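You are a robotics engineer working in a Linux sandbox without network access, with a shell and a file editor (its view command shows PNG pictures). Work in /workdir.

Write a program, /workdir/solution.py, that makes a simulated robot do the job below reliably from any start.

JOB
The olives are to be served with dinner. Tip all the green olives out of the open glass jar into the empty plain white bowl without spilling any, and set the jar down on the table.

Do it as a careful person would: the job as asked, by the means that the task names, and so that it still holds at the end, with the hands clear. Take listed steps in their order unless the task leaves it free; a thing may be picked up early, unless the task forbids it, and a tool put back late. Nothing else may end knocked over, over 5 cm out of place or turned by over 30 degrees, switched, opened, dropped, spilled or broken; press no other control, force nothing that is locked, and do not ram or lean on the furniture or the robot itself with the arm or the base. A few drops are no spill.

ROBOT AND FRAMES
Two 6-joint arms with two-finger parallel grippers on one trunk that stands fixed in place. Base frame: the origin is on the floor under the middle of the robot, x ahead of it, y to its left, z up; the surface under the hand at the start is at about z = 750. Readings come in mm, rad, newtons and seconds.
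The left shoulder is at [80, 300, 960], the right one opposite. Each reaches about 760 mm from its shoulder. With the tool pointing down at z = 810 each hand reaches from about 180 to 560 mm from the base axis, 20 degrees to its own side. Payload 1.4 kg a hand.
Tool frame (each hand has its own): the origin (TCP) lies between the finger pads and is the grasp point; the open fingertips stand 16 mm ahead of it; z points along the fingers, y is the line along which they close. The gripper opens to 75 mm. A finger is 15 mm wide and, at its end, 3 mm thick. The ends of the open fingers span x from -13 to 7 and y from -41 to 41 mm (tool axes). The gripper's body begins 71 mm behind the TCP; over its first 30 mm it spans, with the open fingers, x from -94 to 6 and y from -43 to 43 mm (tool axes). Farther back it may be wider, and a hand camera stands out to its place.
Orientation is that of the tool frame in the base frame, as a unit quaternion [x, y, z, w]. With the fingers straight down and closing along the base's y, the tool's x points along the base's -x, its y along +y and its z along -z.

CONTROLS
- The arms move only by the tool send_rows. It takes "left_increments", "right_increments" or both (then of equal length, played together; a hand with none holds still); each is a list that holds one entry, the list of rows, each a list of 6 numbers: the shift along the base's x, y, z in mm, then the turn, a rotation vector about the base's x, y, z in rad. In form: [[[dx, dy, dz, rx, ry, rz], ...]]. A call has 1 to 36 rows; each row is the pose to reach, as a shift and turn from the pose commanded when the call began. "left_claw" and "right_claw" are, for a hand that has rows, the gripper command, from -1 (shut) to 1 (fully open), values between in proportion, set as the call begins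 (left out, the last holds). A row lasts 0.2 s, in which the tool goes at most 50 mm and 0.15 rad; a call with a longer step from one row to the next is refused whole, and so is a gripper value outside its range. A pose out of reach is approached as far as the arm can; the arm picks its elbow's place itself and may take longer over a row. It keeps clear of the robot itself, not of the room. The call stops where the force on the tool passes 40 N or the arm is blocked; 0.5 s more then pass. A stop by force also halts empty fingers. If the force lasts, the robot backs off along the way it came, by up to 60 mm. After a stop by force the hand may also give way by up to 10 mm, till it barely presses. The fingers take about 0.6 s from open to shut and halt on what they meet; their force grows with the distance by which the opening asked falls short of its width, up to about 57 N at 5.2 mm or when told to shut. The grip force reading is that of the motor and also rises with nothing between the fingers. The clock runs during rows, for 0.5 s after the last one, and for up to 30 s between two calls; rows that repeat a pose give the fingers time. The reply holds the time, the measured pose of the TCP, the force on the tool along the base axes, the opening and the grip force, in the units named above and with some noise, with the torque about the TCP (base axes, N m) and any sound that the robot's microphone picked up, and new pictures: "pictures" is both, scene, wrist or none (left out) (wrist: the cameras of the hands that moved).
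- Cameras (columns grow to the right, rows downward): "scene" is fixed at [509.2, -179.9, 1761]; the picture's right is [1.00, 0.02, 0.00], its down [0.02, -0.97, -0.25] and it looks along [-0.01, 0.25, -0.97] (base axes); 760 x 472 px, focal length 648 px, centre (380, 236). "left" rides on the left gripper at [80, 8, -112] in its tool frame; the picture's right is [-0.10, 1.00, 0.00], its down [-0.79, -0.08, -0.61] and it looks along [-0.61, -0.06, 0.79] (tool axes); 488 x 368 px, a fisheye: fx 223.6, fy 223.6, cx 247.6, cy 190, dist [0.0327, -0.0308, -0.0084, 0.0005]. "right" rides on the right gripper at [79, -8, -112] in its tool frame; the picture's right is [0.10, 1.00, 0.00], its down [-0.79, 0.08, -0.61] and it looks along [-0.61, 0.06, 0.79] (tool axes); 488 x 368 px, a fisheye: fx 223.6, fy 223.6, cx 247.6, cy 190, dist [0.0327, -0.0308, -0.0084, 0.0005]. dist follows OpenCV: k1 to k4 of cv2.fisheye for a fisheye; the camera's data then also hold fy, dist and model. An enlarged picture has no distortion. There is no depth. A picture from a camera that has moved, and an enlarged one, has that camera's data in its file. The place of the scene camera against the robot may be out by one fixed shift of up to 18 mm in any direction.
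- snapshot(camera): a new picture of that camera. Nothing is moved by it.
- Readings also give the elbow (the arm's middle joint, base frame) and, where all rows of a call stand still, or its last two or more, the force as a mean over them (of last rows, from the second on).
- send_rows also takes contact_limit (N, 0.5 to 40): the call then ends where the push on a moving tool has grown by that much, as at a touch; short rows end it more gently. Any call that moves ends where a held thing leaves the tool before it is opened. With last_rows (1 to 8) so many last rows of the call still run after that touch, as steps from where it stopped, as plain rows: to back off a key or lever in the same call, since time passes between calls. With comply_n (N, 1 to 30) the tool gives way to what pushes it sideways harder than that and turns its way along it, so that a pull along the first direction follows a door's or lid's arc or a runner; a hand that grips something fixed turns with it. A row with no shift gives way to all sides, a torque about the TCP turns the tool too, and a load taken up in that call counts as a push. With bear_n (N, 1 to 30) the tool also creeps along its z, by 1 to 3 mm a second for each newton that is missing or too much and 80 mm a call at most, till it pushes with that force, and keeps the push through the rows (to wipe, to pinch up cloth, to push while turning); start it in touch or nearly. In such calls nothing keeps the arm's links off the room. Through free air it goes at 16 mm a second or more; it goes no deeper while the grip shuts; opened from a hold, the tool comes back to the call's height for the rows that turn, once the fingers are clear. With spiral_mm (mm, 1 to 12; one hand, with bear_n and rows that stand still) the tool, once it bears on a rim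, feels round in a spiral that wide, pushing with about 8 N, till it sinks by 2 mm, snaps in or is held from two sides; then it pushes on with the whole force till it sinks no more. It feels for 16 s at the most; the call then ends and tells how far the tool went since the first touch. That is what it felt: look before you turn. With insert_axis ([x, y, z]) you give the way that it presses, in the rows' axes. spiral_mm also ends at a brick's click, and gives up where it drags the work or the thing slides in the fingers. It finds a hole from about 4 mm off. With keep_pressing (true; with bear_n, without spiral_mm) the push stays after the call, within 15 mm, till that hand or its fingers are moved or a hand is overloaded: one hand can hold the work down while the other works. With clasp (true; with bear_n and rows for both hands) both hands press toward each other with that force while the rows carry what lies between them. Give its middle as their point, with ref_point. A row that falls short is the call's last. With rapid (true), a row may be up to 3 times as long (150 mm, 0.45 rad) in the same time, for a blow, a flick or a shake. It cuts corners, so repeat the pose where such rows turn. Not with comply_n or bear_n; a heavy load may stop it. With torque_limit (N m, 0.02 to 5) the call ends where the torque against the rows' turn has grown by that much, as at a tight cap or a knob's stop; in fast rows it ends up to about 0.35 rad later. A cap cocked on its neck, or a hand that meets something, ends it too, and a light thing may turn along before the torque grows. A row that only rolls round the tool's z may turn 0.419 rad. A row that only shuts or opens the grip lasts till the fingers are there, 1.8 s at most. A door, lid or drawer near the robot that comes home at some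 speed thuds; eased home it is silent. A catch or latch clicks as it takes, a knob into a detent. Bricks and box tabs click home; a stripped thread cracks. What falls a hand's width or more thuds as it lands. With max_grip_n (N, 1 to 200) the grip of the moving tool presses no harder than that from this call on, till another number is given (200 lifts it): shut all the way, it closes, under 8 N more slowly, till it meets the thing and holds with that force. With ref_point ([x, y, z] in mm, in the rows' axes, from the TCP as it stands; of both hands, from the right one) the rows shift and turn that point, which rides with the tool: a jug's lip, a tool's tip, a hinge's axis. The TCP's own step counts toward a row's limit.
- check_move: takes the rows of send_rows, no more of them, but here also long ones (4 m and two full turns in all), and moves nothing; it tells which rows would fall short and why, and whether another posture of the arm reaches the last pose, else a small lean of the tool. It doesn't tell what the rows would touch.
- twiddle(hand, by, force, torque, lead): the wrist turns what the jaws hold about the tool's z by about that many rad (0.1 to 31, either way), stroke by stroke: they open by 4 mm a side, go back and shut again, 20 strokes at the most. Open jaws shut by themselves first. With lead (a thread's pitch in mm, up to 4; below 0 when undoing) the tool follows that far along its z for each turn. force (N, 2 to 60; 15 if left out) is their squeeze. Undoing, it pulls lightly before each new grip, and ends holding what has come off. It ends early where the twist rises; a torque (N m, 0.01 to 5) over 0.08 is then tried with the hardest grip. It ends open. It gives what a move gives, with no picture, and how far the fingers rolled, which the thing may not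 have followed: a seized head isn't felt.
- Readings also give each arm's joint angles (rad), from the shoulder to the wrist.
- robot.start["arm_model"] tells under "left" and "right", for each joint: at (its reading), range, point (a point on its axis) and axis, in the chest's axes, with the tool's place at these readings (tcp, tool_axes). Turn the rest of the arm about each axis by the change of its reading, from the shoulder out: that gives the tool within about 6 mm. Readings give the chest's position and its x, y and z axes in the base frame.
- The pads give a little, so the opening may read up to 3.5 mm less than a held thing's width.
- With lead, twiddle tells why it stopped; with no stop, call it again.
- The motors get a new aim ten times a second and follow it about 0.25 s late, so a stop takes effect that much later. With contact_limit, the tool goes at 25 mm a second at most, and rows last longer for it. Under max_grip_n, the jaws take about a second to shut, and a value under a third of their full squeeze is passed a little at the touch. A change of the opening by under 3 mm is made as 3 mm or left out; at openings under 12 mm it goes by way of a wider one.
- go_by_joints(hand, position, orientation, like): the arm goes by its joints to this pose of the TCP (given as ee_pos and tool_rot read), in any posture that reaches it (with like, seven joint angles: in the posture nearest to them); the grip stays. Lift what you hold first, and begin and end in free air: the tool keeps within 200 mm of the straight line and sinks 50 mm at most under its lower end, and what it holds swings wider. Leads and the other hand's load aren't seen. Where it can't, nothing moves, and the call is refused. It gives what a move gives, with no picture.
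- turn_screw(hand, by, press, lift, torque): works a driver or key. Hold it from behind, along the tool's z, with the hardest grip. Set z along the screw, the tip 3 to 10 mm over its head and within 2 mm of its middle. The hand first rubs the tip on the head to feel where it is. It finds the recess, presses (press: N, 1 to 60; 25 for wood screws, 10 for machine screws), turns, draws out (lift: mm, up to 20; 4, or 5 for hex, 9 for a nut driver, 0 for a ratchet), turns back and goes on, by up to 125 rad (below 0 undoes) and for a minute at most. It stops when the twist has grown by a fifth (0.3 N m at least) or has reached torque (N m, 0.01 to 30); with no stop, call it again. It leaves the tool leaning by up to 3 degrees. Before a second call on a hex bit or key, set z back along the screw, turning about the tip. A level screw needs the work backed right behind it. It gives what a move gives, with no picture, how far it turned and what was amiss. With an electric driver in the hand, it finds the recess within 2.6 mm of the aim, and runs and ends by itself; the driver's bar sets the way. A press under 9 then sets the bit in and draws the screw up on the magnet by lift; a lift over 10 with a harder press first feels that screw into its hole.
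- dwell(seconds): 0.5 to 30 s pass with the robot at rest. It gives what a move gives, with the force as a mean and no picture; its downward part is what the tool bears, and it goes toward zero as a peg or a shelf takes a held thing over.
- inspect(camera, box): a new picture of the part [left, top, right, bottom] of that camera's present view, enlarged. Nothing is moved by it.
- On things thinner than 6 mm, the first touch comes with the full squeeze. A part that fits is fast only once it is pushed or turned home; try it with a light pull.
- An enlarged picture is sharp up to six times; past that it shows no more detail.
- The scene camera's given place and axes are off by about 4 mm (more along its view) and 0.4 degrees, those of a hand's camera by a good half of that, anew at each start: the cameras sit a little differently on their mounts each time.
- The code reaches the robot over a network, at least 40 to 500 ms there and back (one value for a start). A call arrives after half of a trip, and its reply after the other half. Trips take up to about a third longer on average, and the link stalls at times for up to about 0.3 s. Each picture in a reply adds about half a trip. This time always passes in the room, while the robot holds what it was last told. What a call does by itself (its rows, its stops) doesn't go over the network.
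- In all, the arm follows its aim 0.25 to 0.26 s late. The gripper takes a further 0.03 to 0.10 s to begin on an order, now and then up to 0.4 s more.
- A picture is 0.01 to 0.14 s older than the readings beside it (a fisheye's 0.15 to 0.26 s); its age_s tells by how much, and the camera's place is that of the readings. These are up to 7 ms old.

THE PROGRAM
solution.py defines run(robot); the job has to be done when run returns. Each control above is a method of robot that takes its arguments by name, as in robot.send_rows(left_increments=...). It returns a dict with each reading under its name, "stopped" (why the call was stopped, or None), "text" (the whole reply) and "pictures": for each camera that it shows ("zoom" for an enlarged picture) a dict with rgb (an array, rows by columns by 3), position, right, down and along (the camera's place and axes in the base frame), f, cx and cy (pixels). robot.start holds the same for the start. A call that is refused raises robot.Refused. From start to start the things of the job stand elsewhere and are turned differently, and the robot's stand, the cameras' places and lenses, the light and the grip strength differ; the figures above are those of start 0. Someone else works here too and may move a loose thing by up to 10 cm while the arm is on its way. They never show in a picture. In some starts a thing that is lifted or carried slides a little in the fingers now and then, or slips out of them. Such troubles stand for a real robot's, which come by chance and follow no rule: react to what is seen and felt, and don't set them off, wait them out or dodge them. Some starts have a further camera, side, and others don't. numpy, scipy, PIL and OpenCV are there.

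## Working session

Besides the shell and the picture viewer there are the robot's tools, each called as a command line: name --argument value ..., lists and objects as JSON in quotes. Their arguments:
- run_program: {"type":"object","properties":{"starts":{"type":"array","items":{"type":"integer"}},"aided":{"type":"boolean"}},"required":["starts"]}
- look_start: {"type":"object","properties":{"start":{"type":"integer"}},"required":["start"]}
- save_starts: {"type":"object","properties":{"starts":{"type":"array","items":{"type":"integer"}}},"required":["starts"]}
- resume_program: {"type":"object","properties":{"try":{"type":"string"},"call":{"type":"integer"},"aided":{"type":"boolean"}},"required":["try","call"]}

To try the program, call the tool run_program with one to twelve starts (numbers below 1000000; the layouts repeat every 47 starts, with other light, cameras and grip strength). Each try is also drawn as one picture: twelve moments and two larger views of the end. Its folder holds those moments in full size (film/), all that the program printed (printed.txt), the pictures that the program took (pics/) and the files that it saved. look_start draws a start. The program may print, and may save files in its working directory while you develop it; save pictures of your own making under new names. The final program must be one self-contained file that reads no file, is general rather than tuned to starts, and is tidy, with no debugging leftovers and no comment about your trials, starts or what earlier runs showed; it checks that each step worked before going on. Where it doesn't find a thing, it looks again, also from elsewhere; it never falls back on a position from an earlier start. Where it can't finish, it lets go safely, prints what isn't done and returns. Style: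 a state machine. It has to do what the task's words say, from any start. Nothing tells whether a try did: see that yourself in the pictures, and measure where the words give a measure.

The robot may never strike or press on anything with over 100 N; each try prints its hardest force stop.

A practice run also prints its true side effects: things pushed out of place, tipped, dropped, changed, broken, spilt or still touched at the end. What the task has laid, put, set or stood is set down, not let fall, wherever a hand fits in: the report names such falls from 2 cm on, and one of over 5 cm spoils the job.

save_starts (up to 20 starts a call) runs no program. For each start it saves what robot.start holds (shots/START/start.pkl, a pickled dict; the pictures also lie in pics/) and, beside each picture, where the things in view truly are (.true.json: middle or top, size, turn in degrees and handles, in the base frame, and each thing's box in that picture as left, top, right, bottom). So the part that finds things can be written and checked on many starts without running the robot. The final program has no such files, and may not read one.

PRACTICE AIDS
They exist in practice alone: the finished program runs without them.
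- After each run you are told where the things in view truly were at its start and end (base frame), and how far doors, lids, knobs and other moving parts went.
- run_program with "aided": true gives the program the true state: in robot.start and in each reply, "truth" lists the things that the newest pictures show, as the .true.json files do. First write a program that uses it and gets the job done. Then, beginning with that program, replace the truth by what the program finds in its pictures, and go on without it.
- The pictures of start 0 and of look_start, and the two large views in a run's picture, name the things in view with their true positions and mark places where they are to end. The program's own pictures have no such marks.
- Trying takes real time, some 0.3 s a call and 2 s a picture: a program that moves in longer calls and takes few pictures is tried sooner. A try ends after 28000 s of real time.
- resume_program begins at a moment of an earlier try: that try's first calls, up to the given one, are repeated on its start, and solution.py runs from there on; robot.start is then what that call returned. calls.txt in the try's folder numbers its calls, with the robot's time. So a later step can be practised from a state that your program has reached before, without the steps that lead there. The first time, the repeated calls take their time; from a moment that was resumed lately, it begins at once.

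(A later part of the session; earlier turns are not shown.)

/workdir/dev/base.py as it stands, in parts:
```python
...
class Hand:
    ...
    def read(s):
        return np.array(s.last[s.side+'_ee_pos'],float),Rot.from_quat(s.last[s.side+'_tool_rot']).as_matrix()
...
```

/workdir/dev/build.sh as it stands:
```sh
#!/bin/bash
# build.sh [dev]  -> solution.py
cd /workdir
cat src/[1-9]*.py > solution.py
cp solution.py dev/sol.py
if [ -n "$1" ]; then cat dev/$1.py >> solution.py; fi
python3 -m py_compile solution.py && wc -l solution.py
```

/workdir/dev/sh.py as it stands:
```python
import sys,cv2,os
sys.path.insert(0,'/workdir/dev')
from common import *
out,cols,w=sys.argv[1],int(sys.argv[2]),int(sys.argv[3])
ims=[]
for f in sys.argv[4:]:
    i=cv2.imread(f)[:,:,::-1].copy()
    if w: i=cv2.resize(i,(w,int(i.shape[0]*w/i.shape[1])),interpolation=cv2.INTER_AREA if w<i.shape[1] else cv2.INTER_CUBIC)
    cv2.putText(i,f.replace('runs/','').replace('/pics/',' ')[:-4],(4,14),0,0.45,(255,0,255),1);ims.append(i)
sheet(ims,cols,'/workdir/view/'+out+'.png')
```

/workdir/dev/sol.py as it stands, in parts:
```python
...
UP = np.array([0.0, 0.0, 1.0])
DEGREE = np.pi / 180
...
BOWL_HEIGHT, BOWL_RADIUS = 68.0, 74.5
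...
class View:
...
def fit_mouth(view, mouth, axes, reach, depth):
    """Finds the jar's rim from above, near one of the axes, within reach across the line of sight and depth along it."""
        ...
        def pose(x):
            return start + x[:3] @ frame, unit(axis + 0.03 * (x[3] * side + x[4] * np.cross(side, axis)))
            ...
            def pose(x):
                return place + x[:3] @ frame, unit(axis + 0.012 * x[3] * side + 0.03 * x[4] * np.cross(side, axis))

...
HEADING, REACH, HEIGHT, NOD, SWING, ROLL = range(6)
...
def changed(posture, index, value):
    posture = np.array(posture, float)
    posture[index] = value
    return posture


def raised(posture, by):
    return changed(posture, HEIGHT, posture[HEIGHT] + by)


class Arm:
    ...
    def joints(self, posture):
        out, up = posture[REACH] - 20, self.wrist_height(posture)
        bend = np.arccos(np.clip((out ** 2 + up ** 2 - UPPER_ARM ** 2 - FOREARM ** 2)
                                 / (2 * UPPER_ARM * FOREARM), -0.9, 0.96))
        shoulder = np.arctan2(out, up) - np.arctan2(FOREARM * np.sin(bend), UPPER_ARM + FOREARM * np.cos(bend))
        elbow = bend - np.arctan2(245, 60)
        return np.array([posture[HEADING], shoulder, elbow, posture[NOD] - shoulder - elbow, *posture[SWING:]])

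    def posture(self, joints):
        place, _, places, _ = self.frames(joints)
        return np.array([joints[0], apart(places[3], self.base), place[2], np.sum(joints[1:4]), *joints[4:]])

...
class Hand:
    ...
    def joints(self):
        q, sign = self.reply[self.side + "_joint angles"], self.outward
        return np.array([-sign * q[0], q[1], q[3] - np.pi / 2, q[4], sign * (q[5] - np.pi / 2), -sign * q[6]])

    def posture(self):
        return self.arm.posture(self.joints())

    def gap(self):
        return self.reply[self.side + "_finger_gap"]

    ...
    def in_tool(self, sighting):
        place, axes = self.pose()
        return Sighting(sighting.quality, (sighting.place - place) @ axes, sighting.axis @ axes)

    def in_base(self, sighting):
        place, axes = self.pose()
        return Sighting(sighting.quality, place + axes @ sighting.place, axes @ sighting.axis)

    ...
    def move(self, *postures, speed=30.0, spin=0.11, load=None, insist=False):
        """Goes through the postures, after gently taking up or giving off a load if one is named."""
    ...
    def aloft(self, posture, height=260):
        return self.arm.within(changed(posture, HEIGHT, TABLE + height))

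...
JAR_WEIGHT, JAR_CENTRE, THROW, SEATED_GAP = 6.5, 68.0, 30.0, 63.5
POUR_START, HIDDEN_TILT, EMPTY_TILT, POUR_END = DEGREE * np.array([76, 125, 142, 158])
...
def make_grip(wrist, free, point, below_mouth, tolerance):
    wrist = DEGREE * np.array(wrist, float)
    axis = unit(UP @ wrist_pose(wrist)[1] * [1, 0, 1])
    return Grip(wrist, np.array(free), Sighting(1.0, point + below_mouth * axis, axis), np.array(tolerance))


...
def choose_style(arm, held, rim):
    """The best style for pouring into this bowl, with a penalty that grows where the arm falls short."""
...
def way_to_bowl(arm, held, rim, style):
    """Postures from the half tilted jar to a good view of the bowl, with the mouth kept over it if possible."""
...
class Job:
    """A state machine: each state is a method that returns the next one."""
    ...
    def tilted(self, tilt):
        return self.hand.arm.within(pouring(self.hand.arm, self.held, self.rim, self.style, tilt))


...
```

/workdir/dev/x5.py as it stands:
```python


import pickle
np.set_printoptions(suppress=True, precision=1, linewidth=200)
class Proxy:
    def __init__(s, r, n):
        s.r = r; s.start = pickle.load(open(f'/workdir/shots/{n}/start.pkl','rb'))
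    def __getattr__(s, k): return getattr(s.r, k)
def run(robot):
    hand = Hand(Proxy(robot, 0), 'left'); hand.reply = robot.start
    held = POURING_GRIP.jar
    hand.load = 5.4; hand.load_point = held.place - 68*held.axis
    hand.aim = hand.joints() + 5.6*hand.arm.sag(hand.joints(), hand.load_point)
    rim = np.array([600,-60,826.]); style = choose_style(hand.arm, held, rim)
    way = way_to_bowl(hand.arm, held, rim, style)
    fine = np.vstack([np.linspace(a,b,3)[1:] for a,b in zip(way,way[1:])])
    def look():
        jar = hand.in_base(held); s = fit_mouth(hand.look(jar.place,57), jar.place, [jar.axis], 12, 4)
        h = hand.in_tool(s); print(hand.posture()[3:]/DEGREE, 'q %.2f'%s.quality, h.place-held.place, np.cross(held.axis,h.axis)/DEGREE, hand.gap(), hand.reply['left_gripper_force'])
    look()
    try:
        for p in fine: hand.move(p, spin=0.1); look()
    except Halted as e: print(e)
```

resume_program --try "031_start0" --call 47 --aided true

```text
start 0: the program ran to its end; ended at 104 s after 10 calls; force stops 0; side effects: pickle jar tipped; spilled 7 ml or g; spilled 7 ml, and the words allow no drop; something was spilt; picture: runs/032_start0/film.png
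truly, at the start (base frame, mm): jar of green olives middle [684.0, 201.0, 816.0], turned -161.0 degrees; cereal bowl middle [602.0, -66.0, 784.0], turned -52.0 degrees; lid middle [550.0, 250.0, 757.0], turned -90.0 degrees; dinner fork middle [705.0, -383.0, 772.0], turned 19.0 degrees; piece of stuffing middle [763.0, -320.0, 769.0], turned -51.0 degrees; piece of stuffing middle [784.0, -327.0, 768.0], turned -90.0 degrees
truly, at the end (base frame, mm): jar of green olives middle [745.0, 122.0, 792.0], turned 159.0 degrees; cereal bowl middle [596.0, -71.0, 784.0], turned -55.0 degrees; pint glass middle [907.0, -52.0, 829.0], turned -90.0 degrees; piece of stuffing middle [763.0, -320.0, 769.0], turned -51.0 degrees; lid middle [550.0, 250.0, 757.0], turned -90.0 degrees; piece of stuffing middle [784.0, -327.0, 768.0], turned -90.0 degrees; stuffed squash middle [853.0, -289.0, 783.0]; dinner fork middle [705.0, -383.0, 772.0], turned 19.0 degrees; place mat middle [831.0, -326.0, 752.0], turned -90.0 degrees; dinner plate middle [840.0, -334.0, 765.0], turned -90.0 degrees
truly, parts that move: burger sauce bottle flip lid turns from 0 (shut) to 150 (open) degrees: -0 at the start, -0 to -0 on the way, -0 at the end; tongs arm turns from 0 (shut) to 44 (open) degrees: -0 at the start, -0 to -0 on the way, -0 at the end
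[ 40.4 -74.8 -99.9] q 0.66 [ 0.6 -1.4 -1.3] [-0.4 -1.  -1.6] 63.2 57.5
[  21.2  -71.9 -103.2] q 0.68 [-1.8 -2.   0.2] [-0.3 -2.8 -1.2] 63.2 55.0
[   0.1  -69.7 -105.8] q 0.39 [-4.4 -2.1 -0. ] [-0.7  6.5 -2.8] 62.8 54.4
[   0.2  -52.4 -104.8] q 0.53 [-1.3 -2.1  0. ] [-0.2 -2.4 -0.6] 63.2 55.3
[  -2.   -34.9 -104.8] q 0.45 [-2.4 -1.2  0.1] [-0.7 -3.8 -2.8] 62.8 54.8
stopped in row 7 (left hand): the held thing left the tool; the commanded pose is now the measured one
```

```bash
cd /workdir && python3 dev/sh.py a 5 320 runs/032_start0/pics/*zoom.png; python3 - <<'E'
s=open('/workdir/dev/x5.py').read()
s=s.replace("for p in fine: hand.move","for p in [fine[0],way[0]]*4+list(fine): hand.move")
open('/workdir/dev/x5.py','w').write(s)
E
dev/build.sh x5
```

```text
1122 solution.py
```

View /workdir/view/a.png

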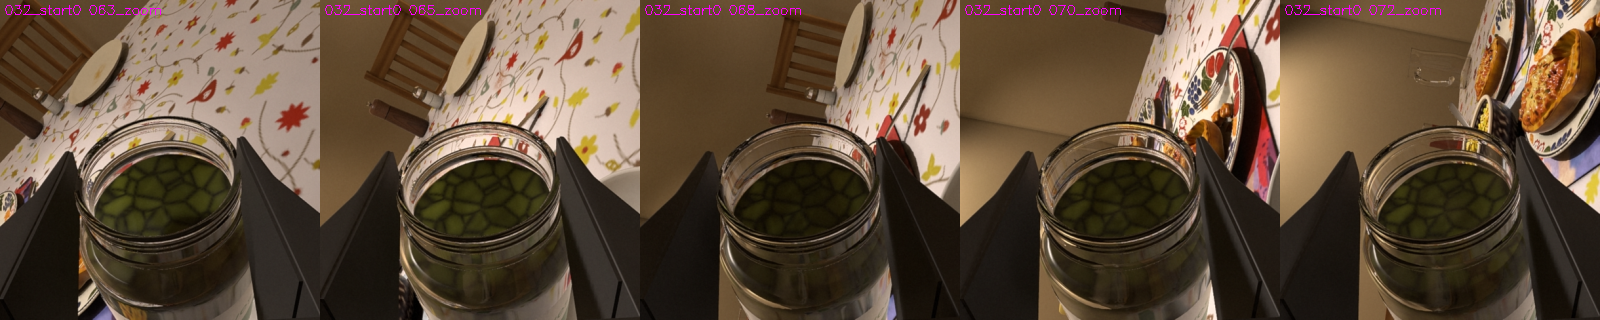

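resume_program --try "031_start0" --call 47 --aided true

```text
start 0: the program ran to its end; ended at 123 s after 24 calls; force stops 0; side effects: pickle jar tipped; pickle jar is still touched; picture: runs/033_start0/film.png
truly, at the start (base frame, mm): jar of green olives middle [684.0, 201.0, 816.0], turned -161.0 degrees; cereal bowl middle [602.0, -66.0, 784.0], turned -52.0 degrees; lid middle [550.0, 250.0, 757.0], turned -90.0 degrees; dinner fork middle [705.0, -383.0, 772.0], turned 19.0 degrees; piece of stuffing middle [763.0, -320.0, 769.0], turned -51.0 degrees; piece of stuffing middle [784.0, -327.0, 768.0], turned -90.0 degrees
truly, at the end (base frame, mm): jar of green olives middle [673.0, -28.0, 864.0], turned -137.0 degrees; cereal bowl middle [602.0, -66.0, 784.0], turned -52.0 degrees; pint glass middle [907.0, -52.0, 829.0], turned -90.0 degrees; lid middle [550.0, 250.0, 757.0], turned -90.0 degrees; piece of stuffing middle [763.0, -320.0, 769.0], turned -51.0 degrees; piece of stuffing middle [784.0, -327.0, 768.0], turned -90.0 degrees; stuffed squash middle [853.0, -289.0, 783.0]; dinner fork middle [705.0, -383.0, 772.0], turned 19.0 degrees; place mat middle [831.0, -326.0, 752.0], turned -90.0 degrees; dinner plate middle [840.0, -334.0, 765.0], turned -90.0 degrees; tongs middle [932.0, 173.0, 765.0], turned -90.0 degrees; tongs arm middle [984.0, 97.0, 767.0], turned to -0.0 degrees (shut 0.0, open 44.0)
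truly, parts that move: tongs arm turns from 0 (shut) to 44 (open) degrees: -0 at the start, -0 to -0 on the way, -0 at the end
[  41.1  -74.9 -100.1] q 0.70 [-1.9 -1.7  0.3] [-0.1 -2.4 -0.5] 62.8 55.1
[  20.1  -71.7 -103.2] q 0.61 [-2.4 -1.9  0.4] [-0.3 -2.7 -1. ] 62.8 54.8
[  39.8  -75.1 -100.4] q 0.70 [-2.5 -1.8  0.7] [-0.1 -2.2 -0.5] 62.8 54.3
[  19.2  -72.4 -102.2] q 0.55 [-2.3 -1.6  0.4] [-0.1 -2.5 -0.5] 63.2 55.1
[  38.2  -75.1 -101.9] q 0.71 [-2.4 -1.4  0.6] [-0.  -2.4 -0.2] 62.8 54.6
[  17.8  -72.6 -103.4] q 0.53 [-2.6 -1.8  0.3] [-0.2 -2.4 -0.8] 63.2 54.8
[  38.   -75.5 -100.9] q 0.72 [-2.1 -1.5  1.1] [-0.  -2.2 -0.1] 63.2 54.7
[  19.   -72.6 -102.4] q 0.54 [-2.1 -1.8  0.1] [-0.3 -2.4 -1.2] 62.8 54.6
[  38.   -75.4 -100.7] q 0.72 [-2.5 -1.5  1. ] [-0.1 -2.2 -0.3] 62.8 54.3
[  19.3  -72.2 -102.6] q 0.55 [-1.9 -1.5  0.9] [-0.2 -2.3 -0.8] 63.2 54.7
[   0.5  -69.3 -104.9] q 0.33 [-4.7 -2.1  0.1] [-0.6  6.5 -2.3] 62.8 54.5
[   1.4  -52.1 -104.2] q 0.53 [-0.8 -1.6  0.3] [-0.  -2.8 -0.1] 63.2 54.7
stopped in row 7 (left hand): the arm was blocked; the commanded pose is now the measured one
```

View /workdir/runs/033_start0/film.png

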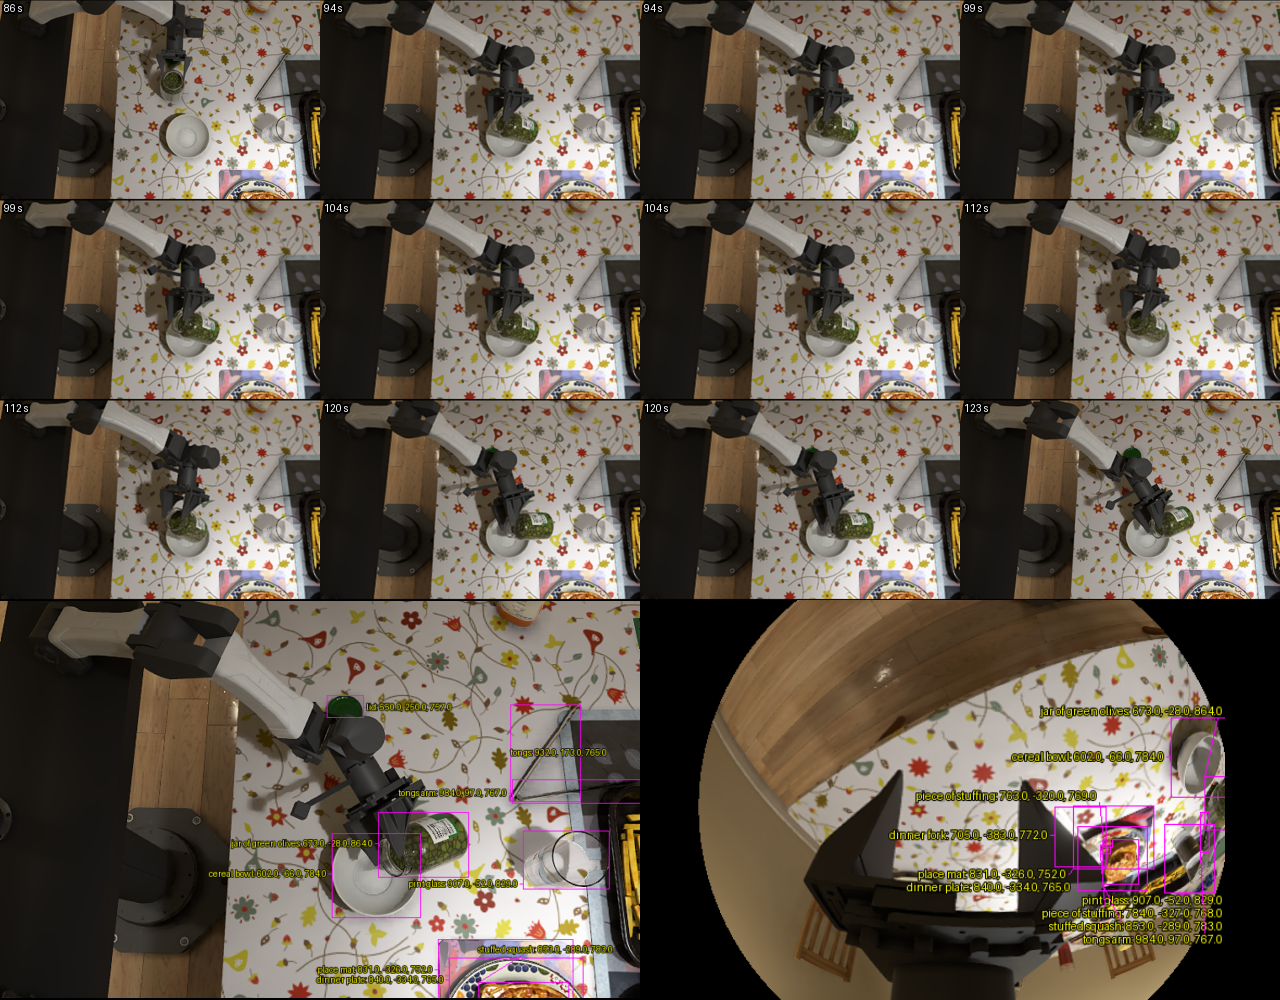

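```bash
cd /workdir && python3 - <<'E'
s=open('/workdir/dev/x5.py').read()
s=s[:s.index("    fine = np.vstack")]+'''    fine = np.vstack([way[1:2]]+[np.linspace(a,b,6)[1:] for a,b in zip(way[1:],way[2:])])
    def show(): print('aim',hand.aim/DEGREE,'q',hand.joints()/DEGREE,hand.pose()[0],'W %.1f'%hand.load,hand.gap(),hand.reply['left_contact_force'],hand.reply['left_moment'])
    show()
    try:
        for p in fine: hand.move(p, spin=0.1); show()
    except Halted as e: print(e); show(); print(hand.reply['text'])
'''
open('/workdir/dev/x5.py','w').write(s)
E
dev/build.sh x5
```

```text
1120 solution.py
```

resume_program --try "031_start0" --call 47 --aided true

```text
start 0: the program ran to its end; ended at 103 s after 6 calls; force stops 0; side effects: pickle jar tipped; pickle jar is still touched; picture: runs/034_start0/film.png
truly, at the start (base frame, mm): jar of green olives middle [684.0, 201.0, 816.0], turned -161.0 degrees; cereal bowl middle [602.0, -66.0, 784.0], turned -52.0 degrees; lid middle [550.0, 250.0, 757.0], turned -90.0 degrees; dinner fork middle [705.0, -383.0, 772.0], turned 19.0 degrees; piece of stuffing middle [763.0, -320.0, 769.0], turned -51.0 degrees; piece of stuffing middle [784.0, -327.0, 768.0], turned -90.0 degrees
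truly, at the end (base frame, mm): jar of green olives middle [668.0, -30.0, 864.0], turned -139.0 degrees; cereal bowl middle [602.0, -66.0, 784.0], turned -51.0 degrees; pint glass middle [907.0, -52.0, 829.0], turned -90.0 degrees; lid middle [550.0, 250.0, 757.0], turned -90.0 degrees; piece of stuffing middle [763.0, -320.0, 769.0], turned -51.0 degrees; piece of stuffing middle [784.0, -327.0, 768.0], turned -90.0 degrees; stuffed squash middle [853.0, -289.0, 783.0]; dinner fork middle [705.0, -383.0, 772.0], turned 19.0 degrees; place mat middle [831.0, -326.0, 752.0], turned -90.0 degrees; dinner plate middle [840.0, -334.0, 765.0], turned -90.0 degrees; tongs middle [932.0, 173.0, 765.0], turned -90.0 degrees; tongs arm middle [984.0, 97.0, 767.0], turned to -0.0 degrees (shut 0.0, open 44.0)
truly, parts that move: tongs arm turns from 0 (shut) to 44 (open) degrees: -0 at the start, -0 to -0 on the way, -0 at the end
aim [ -17.6   55.9  -31.1    8.4  -78.5 -100.9] q [ -17.6   58.2  -29.7   11.2  -74.9 -101.3] [534.5 -30.5 993.6] W 5.4 63.2 [5.5, -1.0, -4.2] [0.12, 0.24, 0.06]
aim [ -17.8   60.7  -18.8  -48.8  -70.  -104. ] q [ -17.7   62.7  -17.6  -42.5  -69.2 -103.8] [544.6 -34.4 955.7] W 6.2 63.2 [-2.2, 0.6, -3.9] [0.15, 0.48, 0.1]
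aim [ -18.5   59.2  -16.7  -51.2  -63.  -103.9] q [ -18.4   62.5  -15.7  -44.9  -62.6 -104.1] [556.  -41.6 951.8] W 7.4 63.2 [-0.9, 0.5, -3.7] [0.12, 0.43, 0.04]
aim [ -19.3   57.5  -14.8  -54.   -56.  -103.8] q [ -19.4   61.   -13.7  -47.2  -55.8 -104.1] [566.2 -49.4 959.1] W 7.6 63.2 [-0.4, 0.2, -5.7] [0.09, 0.51, 0.0]
aim [ -20.1   56.3  -12.8  -55.9  -49.  -103.8] q [ -20.1   59.7  -11.4  -48.8  -48.9 -104.4] [577.3 -52.5 962.4] W 7.4 63.2 [-1.7, 1.1, -6.6] [0.0, 0.5, 0.05]
aim [ -20.9   55.3  -10.6  -57.4  -42.  -103.8] q [ -20.9   58.5   -9.3  -49.6  -42.1 -104.4] [587.2 -54.9 963.8] W 7.1 63.2 [6.4, -2.6, -8.2] [-0.09, 0.52, 0.0]
stopped in row 6 (left hand): the arm was blocked; the commanded pose is now the measured one
aim [ -21.7   56.1   -8.1  -51.4  -35.4 -104.5] q [ -21.7   59.5   -5.9  -43.7  -34.7 -105.3] [595. -52. 912.] W 7.1 63.2 [0.3, -0.2, -2.3] [-0.17, 0.19, -0.05]
clock: 103.1
left_ee_pos: [595.0, -52.0, 912.0]
left_tool_rot: [-0.345, 0.672, -0.651, 0.07]
left_contact_force: [0.3, -0.2, -2.3]
left_moment: [-0.17, 0.19, -0.05]
left_finger_gap: 63.2
left_gripper_force: 55.1
left_joint angles: [0.379, 1.038, 0.0, 1.468, -0.763, 0.965, 1.838]
left_elbow: [290.1, 208.8, 1094.0]
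right_ee_pos: [335.5, -493.1, 1009.4]
right_tool_rot: [0.306, 0.952, 0.0, 0.006]
right_contact_force: [0.2, -0.3, 0.0]
right_moment: [-0.02, 0.04, -0.02]
right_finger_gap: 74.9
right_gripper_force: 0.1
right_joint angles: [-0.614, 0.435, 0.0, 1.175, 1.524, 1.567, 0.007]
right_elbow: [166.9, -375.1, 1199.9]
left joints allow a turn about the tool's z of: [3.84, -0.175]
chest position: [0.2, 0.0, 960.2]
chest axes: [[1.0, 0.0, -0.0002], [0.0, 1.0, 0.0], [0.0002, 0.0, 1.0]]
stops so far: 1
stopped in row 6 (left hand): the arm was blocked; the commanded pose is now the measured one
```

```bash
cd /workdir && python3 - <<'E'
s=open('/workdir/dev/x5.py').read()
s=s[:s.index("    fine = np.vstack")]+'''    def look():
        jar = hand.in_base(held); s = fit_mouth(hand.look(jar.place,57), jar.place, [jar.axis], 12, 4)
        h = hand.in_tool(s); print(hand.reply['clock'],hand.posture()[3:]/DEGREE, 'q %.2f'%s.quality, h.place-held.place, np.cross(held.axis,h.axis)/DEGREE, hand.gap(), hand.reply['left_gripper_force'])
    look()
    try:
        for k in range(4):
            hand.move(*way[1:], spin=0.1); look()
            hand.move(*way[-2::-1], spin=0.1); look()
    except Halted as e: print(e, hand.reply['clock'], hand.posture()[3:]/DEGREE, hand.pose()[0])
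'''
open('/workdir/dev/x5.py','w').write(s)
E
dev/build.sh x5
```

```text
1123 solution.py
```

resume_program --try "031_start0" --call 47 --aided true

```text
start 0: the program ran to its end; ended at 138 s after 14 calls; force stops 0; side effects: pickle jar tipped; spilled 14 ml or g; spilled 14 ml, and the words allow no drop; something was spilt; picture: runs/035_start0/film.png
truly, at the start (base frame, mm): jar of green olives middle [684.0, 201.0, 816.0], turned -161.0 degrees; cereal bowl middle [602.0, -66.0, 784.0], turned -52.0 degrees; lid middle [550.0, 250.0, 757.0], turned -90.0 degrees; dinner fork middle [705.0, -383.0, 772.0], turned 19.0 degrees; piece of stuffing middle [763.0, -320.0, 769.0], turned -51.0 degrees; piece of stuffing middle [784.0, -327.0, 768.0], turned -90.0 degrees
truly, at the end (base frame, mm): jar of green olives middle [640.0, 195.0, 792.0], turned 174.0 degrees; cereal bowl middle [600.0, -69.0, 784.0], turned -51.0 degrees; pint glass middle [907.0, -52.0, 829.0], turned -90.0 degrees; piece of stuffing middle [763.0, -320.0, 769.0], turned -51.0 degrees; lid middle [550.0, 250.0, 757.0], turned -90.0 degrees; piece of stuffing middle [784.0, -327.0, 768.0], turned -90.0 degrees; stuffed squash middle [853.0, -289.0, 783.0]; dinner fork middle [705.0, -383.0, 772.0], turned 19.0 degrees; place mat middle [831.0, -326.0, 752.0], turned -90.0 degrees; dinner plate middle [840.0, -334.0, 765.0], turned -90.0 degrees
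90.8 [ 40.4 -74.8 -99.9] q 0.66 [ 0.6 -1.4 -1.3] [-0.4 -1.  -1.7] 63.2 57.5
97.8 [   2.    64.1 -105.5] q 0.58 [-0.1 -1.5 -1. ] [-0.5 -0.9 -1.9] 63.2 57.0
104.7 [  38.5  -75.5 -100.5] q 0.66 [ 0.2 -1.1 -0.6] [-0.5 -0.7 -1.8] 63.2 56.3
111.6 [  -0.2   64.4 -104.8] q 0.59 [-0.3 -1.4 -1.7] [-0.5 -1.3 -1.9] 63.2 56.5
118.5 [  40.2  -75.4 -100.2] q 0.69 [-1.5 -2.3  0.3] [-0.3 -2.9 -1.1] 62.8 55.2
125.4 [  -0.8   64.7 -105.7] q 0.56 [-2.6 -1.8  0.1] [-0.3 -3.2 -1. ] 63.2 55.2
132.3 [  40.1  -75.4 -100.1] q 0.69 [-2.6 -1.3  0.3] [-0.7 -3.8 -2.4] 62.8 54.3
stopped in row 24 (left hand): the held thing left the tool; the commanded pose is now the measured one 138.4 [  -8.4   44.3 -104.3] [588.4 -64.3 999.8]
```

```bash
cd /workdir && cat > dev/x6.py <<'E'


np.set_printoptions(suppress=True, precision=1, linewidth=200)
_N=[0]
def carry(self):
    hand=self.hand; _N[0]+=1; t0=hand.reply['clock']; last=None
    here=raised(hand.posture(),25)
    try:
        while hand.reply['clock']-t0<150:
            jar=hand.in_base(self.held); s=fit_mouth(hand.look(jar.place,57),jar.place,[jar.axis],12,3); h=hand.in_tool(s)
            off=h.place-self.grip.jar.place; f=hand.reply[hand.side+'_gripper_force']
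            if last is None or np.abs(off-last[0]).max()>1.8 or abs(f-last[1])>1.5:
                print('%.0f'%(hand.reply['clock']-t0),off,'%.0f'%(np.cross(self.grip.jar.axis,h.axis)[1]/DEGREE),hand.gap(),f,end=' | '); last=off,f
            hand.move(changed(here,HEADING,here[0]+0.06),changed(here,HEADING,here[0]-0.06),here,speed=8)
    except Halted as e:
        print('DROP %.1f'%(hand.reply['clock']-t0)); 
        if _N[0]>=4: return None
        raise
    print('kept'); return None
Job.carry=carry
Job.MOST_VISITS=30
POURING_GRIP = make_grip((84, -55, -96), (0, 1, 1), (-10.5, 0, 10.5), 20.0, (1.5, 2.5, 2.2))
SEATED_GAP=70
E
dev/build.sh x6
```

```text
1122 solution.py
```

run_program --starts '[0,1,2,8]' --aided true

```text
start 0: the program ran to its end; ended at 797 s after 385 calls; force stops 0; side effects: pickle jar is still touched; picture: runs/036_start0/film.png
truly, at the start (base frame, mm): jar of green olives middle [684.0, 201.0, 816.0], turned -161.0 degrees; cereal bowl middle [602.0, -66.0, 784.0], turned -52.0 degrees; lid middle [550.0, 250.0, 757.0], turned -90.0 degrees; dinner fork middle [705.0, -383.0, 772.0], turned 19.0 degrees; piece of stuffing middle [763.0, -320.0, 769.0], turned -51.0 degrees; piece of stuffing middle [784.0, -327.0, 768.0], turned -90.0 degrees
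truly, at the end (base frame, mm): jar of green olives middle [477.0, 278.0, 850.0], turned -82.0 degrees; cereal bowl middle [602.0, -66.0, 784.0], turned -52.0 degrees; lid middle [557.0, 273.0, 757.0], turned -91.0 degrees
truly, parts that move: burger sauce bottle flip lid turns from 0 (shut) to 150 (open) degrees: -0 at the start, -0 to -0 on the way, -0 at the end; tongs arm turns from 0 (shut) to 44 (open) degrees: -0 at the start, -0 to -0 on the way, -0 at the end
The jar hangs askew; taking it anew.
The jar hangs askew; taking it anew.
The jar hangs askew; taking it anew.
0 [-2.   1.2  1.1] 2 64.4 56.2 | 21 [-6.8  3.4 -5.2] 5 63.2 56.4 | DROP 55.1
Trouble in 'carry': stopped in row 11 (left hand): the held thing left the tool; the commanded pose is now the measured one
The jar hangs askew; taking it anew.
The jar hangs askew; taking it anew.
0 [-1.9  1.5  1.9] 1 65.1 56.3 | 33 [-3.2  1.2  1.9] 0 64.7 52.7 | 47 [-2.   0.6 -4.2] -1 63.6 57.3 | 61 [-6.3  2.9 -4.4] 5 63.2 57.6 | DROP 70.0
Trouble in 'carry': stopped in row 16 (left hand): the held thing left the tool; the commanded pose is now the measured one
Trouble in 'lift': stopped in row 15 (left hand): the held thing left the tool; the commanded pose is now the measured one
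0 [-1.9  1.1 -5.1] -0 63.2 53.1 | 10 [-2.4  1.2  0.7] -3 63.2 53.5 | 14 [-1.6  0.5 -5.2] -1 63.2 53.0 | 19 [-2.3  1.1  0.5] -3 63.2 53.3 | 24 [-1.7  0.6 -4.9] -1 63.2 53.0 | 28 [-2.8  0.5  0.1] -3 63.2 53.4 | 33 [-1.2  0.8 -4.8] -1 63.2 52.8 | 37 [-4.1  3.7 -6.5] 5 63.2 53.1 | 42 [-6.2  3.1 -6.1] 7 63.2 52.8 | 60 [-7.8  3.  -5.1] 3 62.8 56.8 | DROP 97.3
Trouble in 'carry': stopped in row 12 (left hand): the held thing left the tool; the commanded pose is now the measured one
The jar hangs askew; taking it anew.
0 [-1.   1.2  1.7] -3 65.1 56.5 | 5 [ 0.2  1.2 -5.7] -5 64.7 55.3 | 14 [-3.5  1.   3.1] -2 64.7 54.4 | 19 [ 0.3  1.  -5.9] -5 64.7 55.2 | 23 [-3.2  1.2  3. ] -2 64.7 54.6 | 28 [-0.3  1.2 -5.5] -5 64.7 53.1 | 55 [-0.3  1.5 -5. ] -5 64.4 51.2 | 60 [-1.4  1.3 -4.3] -4 63.6 56.9 | 69 [-4.6  2.4 -6.3] 5 63.2 54.8 | 96 [-7.   2.4 -5.4] 3 63.2 54.6 | kept

start 1: the program ran to its end; ended at 1170 s after 548 calls; force stops 0; side effects: pickle jar tipped; spilled 30 ml or g; spilled 30 ml, and the words allow no drop; something was spilt; picture: runs/036_start1/film.png
truly, at the start (base frame, mm): jar of green olives middle [676.0, 103.0, 816.0], turned -160.0 degrees; cereal bowl middle [673.0, -111.0, 784.0], turned 55.0 degrees; lid middle [500.0, 200.0, 757.0], turned -90.0 degrees; dinner fork middle [655.0, -433.0, 772.0], turned 19.0 degrees; piece of stuffing middle [713.0, -370.0, 769.0], turned -51.0 degrees; piece of stuffing middle [734.0, -377.0, 768.0], turned -90.0 degrees; place mat middle [781.0, -376.0, 752.0], turned -90.0 degrees; dinner plate middle [790.0, -384.0, 765.0], turned -90.0 degrees; stuffed squash middle [803.0, -339.0, 783.0]
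truly, at the end (base frame, mm): jar of green olives middle [226.0, 305.0, 42.0], turned -146.0 degrees; cereal bowl middle [673.0, -111.0, 784.0], turned 55.0 degrees; lid middle [500.0, 200.0, 757.0], turned -90.0 degrees; dinner fork middle [655.0, -433.0, 772.0], turned 19.0 degrees
truly, parts that move: tongs arm turns from 0 (shut) to 44 (open) degrees: -0 at the start, -0 to -0 on the way, -0 at the end; burger sauce bottle flip lid turns from 0 (shut) to 150 (open) degrees: -0 at the start, -0 to -0 on the way, -0 at the end
The jar hangs askew; taking it anew.
0 [-1.4 -1.1 -0.5] -5 65.0 52.6 | 6 [-3.  -1.4  0.3] -4 64.8 50.0 | 16 [-3.1 -1.   1.9] -5 63.8 54.9 | 26 [-2.4 -1.1 -0.4] -4 63.4 54.4 | 31 [-4.3 -1.3  0.8] -5 62.9 55.1 | 36 [ 0.3  0.1 -1.6] 1 62.9 54.6 | 47 [-5.2 -1.3 -4.3] -1 62.9 54.8 | 52 [ -6.4  -1.8 -11.9] 5 62.9 55.7 | DROP 61.8
Trouble in 'carry': stopped in row 20 (right hand): the held thing left the tool; the commanded pose is now the measured one
The jar hangs askew; taking it anew.
Trouble in 'grasp': the fingers do not get round the neck
0 [-0.8 -1.5  0.6] -3 64.3 54.5 | 38 [-4.1 -1.  -8.6] -0 62.9 53.6 | 65 [ 0.3 -0.8 -1.5] 2 62.9 53.7 | 70 [-4.5 -1.2 -8.7] 2 62.9 53.0 | 76 [-8.2 -1.2 -5.8] 3 62.9 53.1 | 81 [-6.6 -1.  -7.9] 0 62.9 53.3 | DROP 123.5
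Trouble in 'carry': stopped in row 18 (right hand): the held thing left the tool; the commanded pose is now the measured one
The jar hangs askew; taking it anew.
The jar hangs askew; taking it anew.
The jar hangs askew; taking it anew.
The jar hangs askew; taking it anew.
The jar or the bowl is not in sight; looking again.
The jar or the bowl is not in sight; looking again.
The jar or the bowl is not in sight; looking again.
The jar or the bowl is not in sight; looking again.
The jar or the bowl is not in sight; looking again.
The jar or the bowl is not in sight; looking again.
The jar or the bowl is not in sight; looking again.
The jar or the bowl is not in sight; looking again.
The jar or the bowl is not in sight; looking again.
The jar or the bowl is not in sight; looking again.
The jar or the bowl is not in sight; looking again.
The jar or the bowl is not in sight; looking again.
The jar or the bowl is not in sight; looking again.
The jar or the bowl is not in sight; looking again.
The jar or the bowl is not in sight; looking again.
The jar or the bowl is not in sight; looking again.
The jar or the bowl is not in sight; looking again.
The jar or the bowl is not in sight; looking again.
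The jar or the bowl is not in sight; looking again.
The jar or the bowl is not in sight; looking again.
Giving up: too many attempts to survey.
Not done: the olives are not all known to be in the bowl.

start 2: the program ran to its end; ended at 226 s after 99 calls; force stops 0; side effects: pickle jar is still touched; picture: runs/036_start2/film.png
truly, at the start (base frame, mm): jar of green olives middle [485.0, 98.0, 816.0], turned 50.0 degrees; cereal bowl middle [448.0, -74.0, 784.0], turned -156.0 degrees; lid middle [500.0, 300.0, 757.0], turned -90.0 degrees; dinner fork middle [655.0, -333.0, 772.0], turned 19.0 degrees; piece of stuffing middle [713.0, -270.0, 769.0], turned -51.0 degrees; piece of stuffing middle [734.0, -277.0, 768.0], turned -90.0 degrees; place mat middle [781.0, -276.0, 752.0], turned -90.0 degrees; dinner plate middle [790.0, -284.0, 765.0], turned -90.0 degrees; stuffed squash middle [803.0, -239.0, 783.0]
truly, at the end (base frame, mm): jar of green olives middle [490.0, 165.0, 855.0], turned 54.0 degrees; cereal bowl middle [448.0, -74.0, 784.0], turned -156.0 degrees; lid middle [500.0, 300.0, 757.0], turned -90.0 degrees; pint glass middle [857.0, -2.0, 829.0], turned -90.0 degrees; tongs middle [882.0, 223.0, 765.0], turned -90.0 degrees; dinner fork middle [655.0, -333.0, 772.0], turned 19.0 degrees
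The jar hangs askew; taking it anew.
0 [-0.6 -1.4 -4.5] -1 63.9 54.8 | 42 [-5.6  1.  -7.5] 8 62.9 51.4 | 47 [ 1.9 -0.6 -0.8] -0 62.9 51.0 | 52 [-3.3 -0.8 -2.7] -3 62.9 51.7 | 77 [ 2.3 -0.4 -1.2] -1 62.9 51.8 | 82 [-5.1  1.3 -6.8] 7 62.9 51.4 | 147 [ 2.3 -0.8 -2.2] 1 62.9 51.2 | kept

start 8: the program ran to its end; ended at 396 s after 176 calls; force stops 0; side effects: none; picture: runs/036_start8/film.png
truly, at the start (base frame, mm): jar of green olives middle [592.0, 191.0, 816.0], turned 29.0 degrees; cereal bowl middle [517.0, -49.0, 784.0], turned 122.0 degrees; lid middle [550.0, 300.0, 757.0], turned -90.0 degrees; dinner fork middle [705.0, -333.0, 772.0], turned 19.0 degrees; piece of stuffing middle [763.0, -270.0, 769.0], turned -51.0 degrees; piece of stuffing middle [784.0, -277.0, 768.0], turned -90.0 degrees
truly, at the end (base frame, mm): jar of green olives middle [578.0, 235.0, 816.0], turned 30.0 degrees; cereal bowl middle [517.0, -49.0, 784.0], turned 122.0 degrees; lid middle [546.0, 306.0, 757.0], turned -93.0 degrees; tongs middle [932.0, 223.0, 765.0], turned -90.0 degrees; pint glass middle [907.0, -2.0, 829.0], turned -90.0 degrees; burger sauce bottle flip lid middle [900.0, 530.0, 950.0], turned to -0.0 degrees (shut 0.0, open 150.0); burger sauce bottle middle [900.0, 530.0, 848.0], turned -30.0 degrees; tongs arm middle [984.0, 147.0, 767.0], turned to -0.0 degrees (shut 0.0, open 44.0)
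truly, parts that move: burger sauce bottle flip lid turns from 0 (shut) to 150 (open) degrees: -0 at the start, -0 to -0 on the way, -0 at the end; tongs arm turns from 0 (shut) to 44 (open) degrees: -0 at the start, -0 to -0 on the way, -0 at the end
0 [-2.7  1.7  0.5] 1 63.2 48.3 | 6 [-5.3  2.1 -8.5] 9 63.2 47.0 | 39 [-9.6  2.4 -6.1] 8 63.2 46.7 | DROP 53.9
Trouble in 'carry': stopped in row 14 (left hand): the held thing left the tool; the commanded pose is now the measured one
0 [-1.6  2.1 -3.5] 4 64.0 55.3 | 12 [-1.8  1.2 -4.1] 0 63.2 57.0 | 50 [-3.9  1.6 -2.8] 4 63.2 57.7 | 61 [-2.   1.5 -3.5] -0 63.2 56.8 | 72 [-4.7  2.  -8.6] 10 63.2 56.9 | 77 [-6.5  1.8 -8. ] 9 63.2 57.0 | 88 [-9.   1.9 -6.7] 9 62.8 57.0 | DROP 106.8
Trouble in 'carry': stopped in row 7 (left hand): the held thing left the tool; the commanded pose is now the measured one
0 [-2.1  2.  -3.4] 5 64.4 45.5 | 6 [-3.   1.3 -3.5] 4 63.6 53.2 | 12 [-2.1  1.6 -4. ] 1 63.2 50.7 | 44 [-4.5  1.1 -3.6] -3 63.2 57.2 | DROP 48.0
Trouble in 'carry': stopped in row 10 (left hand): the held thing left the tool; the commanded pose is now the measured one
0 [-2.7  1.7 -0.1] -1 63.2 48.9 | 6 [-3.8  2.  -9.2] 8 63.2 49.0 | 27 [-7.9  2.2 -6.4] 8 63.2 48.4 | 48 [-9.8  1.9 -7.1] 8 62.8 48.1 | DROP 58.6
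```

```bash
cd /workdir && cat > dev/x6.py <<'E'


np.set_printoptions(suppress=True, precision=1, linewidth=200)
_N=[0]
def J(r): return [t for t in r['truth'] if t['name'].startswith('jar')][0]
def lift(self):
    global POURING_GRIP
    hand=self.hand; _N[0]+=1; t0=hand.reply['clock']
    rel=lambda: hand.pose()[0][2]-J(hand.reply)['centre'][2]
    r0=rel(); last=(0,hand.gap()); here=raised(hand.posture(),30)
    print('w%d gap %.1f:'%(self.grip.wrist[1]/DEGREE,hand.gap()),end=' ')
    POURING_GRIP = GR[_N[0]%2]
    try:
        hand.move(here,speed=6,load=JAR_WEIGHT)
        while hand.reply['clock']-t0<110:
            r=rel()-r0
            if abs(r-last[0])>1.4 or abs(hand.gap()-last[1])>0.5:
                print('%.0fs %.0f (%.1f t%d)'%(hand.reply['clock']-t0,r,hand.gap(),J(hand.reply)['tilt']),end=' | '); last=r,hand.gap()
            hand.move(changed(here,HEADING,here[0]+0.03),raised(here,r),speed=8)
    except Halted as e:
        print('DROP %.0f'%(hand.reply['clock']-t0))
        return None if _N[0]>=6 else self.recover
    print('kept'); self.held=self.taken=self.held._replace(place=self.held.place-r*self.held.axis)
    return None if _N[0]>=6 else self.set_down
Job.lift=lift
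Job.MOST_VISITS=30
GR=[POURING_GRIP,make_grip((84, -55, -96), (0, 1, 1), (-10.5, 0, 10.5), 20.0, (1.5, 2.5, 2.2))]
SEATED_GAP=70
E
dev/build.sh x6
```

```text
1127 solution.py
```

run_program --starts '[0,8,11,14]' --aided true

```text
start 0: the program ran to its end; ended at 792 s after 364 calls; force stops 0; side effects: pickle jar is still touched; picture: runs/037_start0/film.png
truly, at the start (base frame, mm): jar of green olives middle [684.0, 201.0, 816.0], turned -161.0 degrees; cereal bowl middle [602.0, -66.0, 784.0], turned -52.0 degrees; lid middle [550.0, 250.0, 757.0], turned -90.0 degrees; dinner fork middle [705.0, -383.0, 772.0], turned 19.0 degrees; piece of stuffing middle [763.0, -320.0, 769.0], turned -51.0 degrees; piece of stuffing middle [784.0, -327.0, 768.0], turned -90.0 degrees
truly, at the end (base frame, mm): jar of green olives middle [504.0, 130.0, 843.0], turned -164.0 degrees; cereal bowl middle [602.0, -66.0, 784.0], turned -52.0 degrees; lid middle [550.0, 250.0, 757.0], turned -90.0 degrees
truly, parts that move: burger sauce bottle flip lid turns from 0 (shut) to 150 (open) degrees: -0 at the start, -0 to -0 on the way, -0 at the end; tongs arm turns from 0 (shut) to 44 (open) degrees: -0 at the start, -0 to -0 on the way, -0 at the end
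w-75 gap 64.7: 4s 3 (63.2 t2) | 6s 8 (63.2 t3) | 30s 12 (62.8 t3) | DROP 85
w-55 gap 65.5: 4s 6 (63.2 t7) | 9s 8 (63.2 t7) | 51s 12 (62.8 t7) | 68s 17 (62.8 t8) | DROP 70
w-75 gap 63.2: 4s 2 (63.2 t1) | 49s 9 (63.2 t5) | kept
w-55 gap 66.3: 4s 7 (63.2 t2) | 6s 10 (63.2 t3) | 57s 15 (63.2 t3) | DROP 67
w-75 gap 63.2: 4s 2 (63.2 t1) | 44s 4 (63.2 t3) | kept
w-55 gap 65.9: 4s 5 (63.2 t0) | 91s 12 (63.2 t2) | kept

start 8: the program ran to its end; ended at 647 s after 293 calls; force stops 0; side effects: pickle jar is still touched; picture: runs/037_start8/film.png
truly, at the start (base frame, mm): jar of green olives middle [592.0, 191.0, 816.0], turned 29.0 degrees; cereal bowl middle [517.0, -49.0, 784.0], turned 122.0 degrees; lid middle [550.0, 300.0, 757.0], turned -90.0 degrees; dinner fork middle [705.0, -333.0, 772.0], turned 19.0 degrees; piece of stuffing middle [763.0, -270.0, 769.0], turned -51.0 degrees; piece of stuffing middle [784.0, -277.0, 768.0], turned -90.0 degrees
truly, at the end (base frame, mm): jar of green olives middle [560.0, 261.0, 845.0], turned 36.0 degrees; cereal bowl middle [517.0, -49.0, 784.0], turned 122.0 degrees; lid middle [538.0, 336.0, 757.0], turned -88.0 degrees; tongs middle [932.0, 223.0, 765.0], turned -90.0 degrees; burger sauce bottle flip lid middle [900.0, 530.0, 950.0], turned to -0.0 degrees (shut 0.0, open 150.0); burger sauce bottle middle [900.0, 530.0, 848.0], turned -30.0 degrees; pint glass middle [907.0, -2.0, 829.0], turned -90.0 degrees
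truly, parts that move: burger sauce bottle flip lid turns from 0 (shut) to 150 (open) degrees: -0 at the start, -0 to -0 on the way, -0 at the end; tongs arm turns from 0 (shut) to 44 (open) degrees: -0 at the start, -0 to -0 on the way, -0 at the end
w-75 gap 64.0: 4s 3 (64.0 t2) | 81s 3 (63.2 t2) | 108s 6 (63.2 t2) | DROP 111
w-55 gap 64.7: 4s 4 (63.2 t2) | 23s 9 (62.8 t3) | 26s 15 (62.8 t3) | DROP 41
w-75 gap 63.2: 4s 2 (63.2 t1) | 18s 4 (63.2 t0) | 61s 9 (62.8 t1) | 64s 14 (62.8 t3) | DROP 90
w-55 gap 64.0: 4s 4 (63.6 t1) | 24s 5 (63.2 t1) | 58s 10 (63.2 t1) | DROP 77
w-75 gap 63.2: 4s 2 (63.2 t1) | 13s 7 (62.8 t2) | DROP 35
w-55 gap 65.5: 4s 3 (65.5 t1) | 15s 6 (63.2 t3) | 40s 9 (63.2 t3) | 98s 15 (62.8 t3) | kept

start 11: the program ran to its end; ended at 876 s after 410 calls; force stops 0; side effects: pickle jar is still touched; picture: runs/037_start11/film.png
truly, at the start (base frame, mm): jar of green olives middle [428.0, 185.0, 816.0], turned 147.0 degrees; cereal bowl middle [529.0, -78.0, 784.0], turned -69.0 degrees; lid middle [500.0, 300.0, 757.0], turned -90.0 degrees; dinner fork middle [655.0, -333.0, 772.0], turned 19.0 degrees; piece of stuffing middle [713.0, -270.0, 769.0], turned -51.0 degrees; piece of stuffing middle [734.0, -277.0, 768.0], turned -90.0 degrees; place mat middle [781.0, -276.0, 752.0], turned -90.0 degrees; dinner plate middle [790.0, -284.0, 765.0], turned -90.0 degrees; stuffed squash middle [803.0, -239.0, 783.0]
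truly, at the end (base frame, mm): jar of green olives middle [428.0, 190.0, 848.0], turned 146.0 degrees; cereal bowl middle [529.0, -78.0, 784.0], turned -69.0 degrees; lid middle [500.0, 300.0, 757.0], turned -90.0 degrees; dinner fork middle [655.0, -333.0, 772.0], turned 19.0 degrees
w-75 gap 62.9: 4s 2 (62.9 t1) | kept
w-55 gap 65.8: 4s 5 (63.2 t1) | kept
w-75 gap 63.2: 4s 2 (63.2 t1) | kept
w-55 gap 66.0: 4s 5 (63.2 t1) | kept
w-75 gap 63.2: 42s 2 (63.2 t1) | kept
w-55 gap 65.8: 4s 6 (63.2 t1) | kept

start 14: the program ran to its end; ended at 929 s after 429 calls; force stops 0; side effects: pickle jar is still touched; picture: runs/037_start14/film.png
truly, at the start (base frame, mm): jar of green olives middle [524.0, 81.0, 816.0], turned -131.0 degrees; cereal bowl middle [500.0, -169.0, 784.0], turned 135.0 degrees; lid middle [550.0, 250.0, 757.0], turned -90.0 degrees; dinner fork middle [705.0, -383.0, 772.0], turned 19.0 degrees; piece of stuffing middle [763.0, -320.0, 769.0], turned -51.0 degrees; piece of stuffing middle [784.0, -327.0, 768.0], turned -90.0 degrees
truly, at the end (base frame, mm): jar of green olives middle [526.0, 68.0, 850.0], turned -144.0 degrees; cereal bowl middle [500.0, -169.0, 784.0], turned 135.0 degrees; lid middle [550.0, 250.0, 757.0], turned -90.0 degrees; pint glass middle [907.0, -52.0, 829.0], turned -90.0 degrees; tongs middle [932.0, 173.0, 765.0], turned -90.0 degrees
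w-75 gap 64.7: 4s 3 (64.7 t1) | kept
w-55 gap 67.0: 4s 6 (65.0 t2) | kept
w-75 gap 64.7: 4s 3 (64.7 t0) | 6s 1 (64.7 t1) | 20s 3 (64.7 t1) | kept
w-55 gap 66.3: 4s 3 (64.7 t1) | kept
Trouble in 'grasp': the fingers closed on nothing
w-75 gap 64.0: 4s 4 (64.0 t0) | 6s 2 (64.0 t1) | kept
w-55 gap 63.4: 4s 2 (63.4 t1) | kept
```

```bash
cd /workdir && cat > dev/x7.py <<'E'


np.set_printoptions(suppress=True, precision=0, linewidth=200)
def J(r): return [t for t in r['truth'] if t['name'].startswith('jar')][0]
def carry(self):
    hand=self.hand; t0=hand.reply['clock']
    self.rim=self.bowl+(BOWL_HEIGHT+8)*UP; self.style=choose_style(hand.arm,self.held,self.rim)
    way=[hand.aloft(hand.posture(),235),*way_to_bowl(hand.arm,self.held,self.rim,self.style)]
    rel=lambda:(J(hand.reply)['centre']-hand.pose()[0])@hand.pose()[1]
    try:
        hand.move(*way[:2],speed=35,spin=0.13,load=6.0); hand.move(*way[2:-1],self.tilted(POUR_START),speed=40,spin=0.14)
        hand.move(*map(self.tilted,np.linspace(POUR_START,POUR_END,7)[1:]),spin=0.05)
        for tilt,T in ((158,100),(120,80),(95,80),(75,150)):
            here=raised(self.tilted(tilt*DEGREE),15); t0=hand.reply['clock']; last=None
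            print('\ntilt',tilt,end=': ')
            while hand.reply['clock']-t0<T:
                hand.move(changed(here,HEADING,here[0]+0.03),here,speed=8)
                r=rel()
                if last is None or np.abs(r-last).max()>1.8:
                    print('%.0fs'%(hand.reply['clock']-t0),r,hand.gap(),'t%d'%J(hand.reply)['tilt'],end=' | '); last=r
    except Halted as e: print('DROP %.0f'%(hand.reply['clock']-t0),str(e)[:60])
Job.lift=carry
E
dev/build.sh x7
```

```text
1121 solution.py
```

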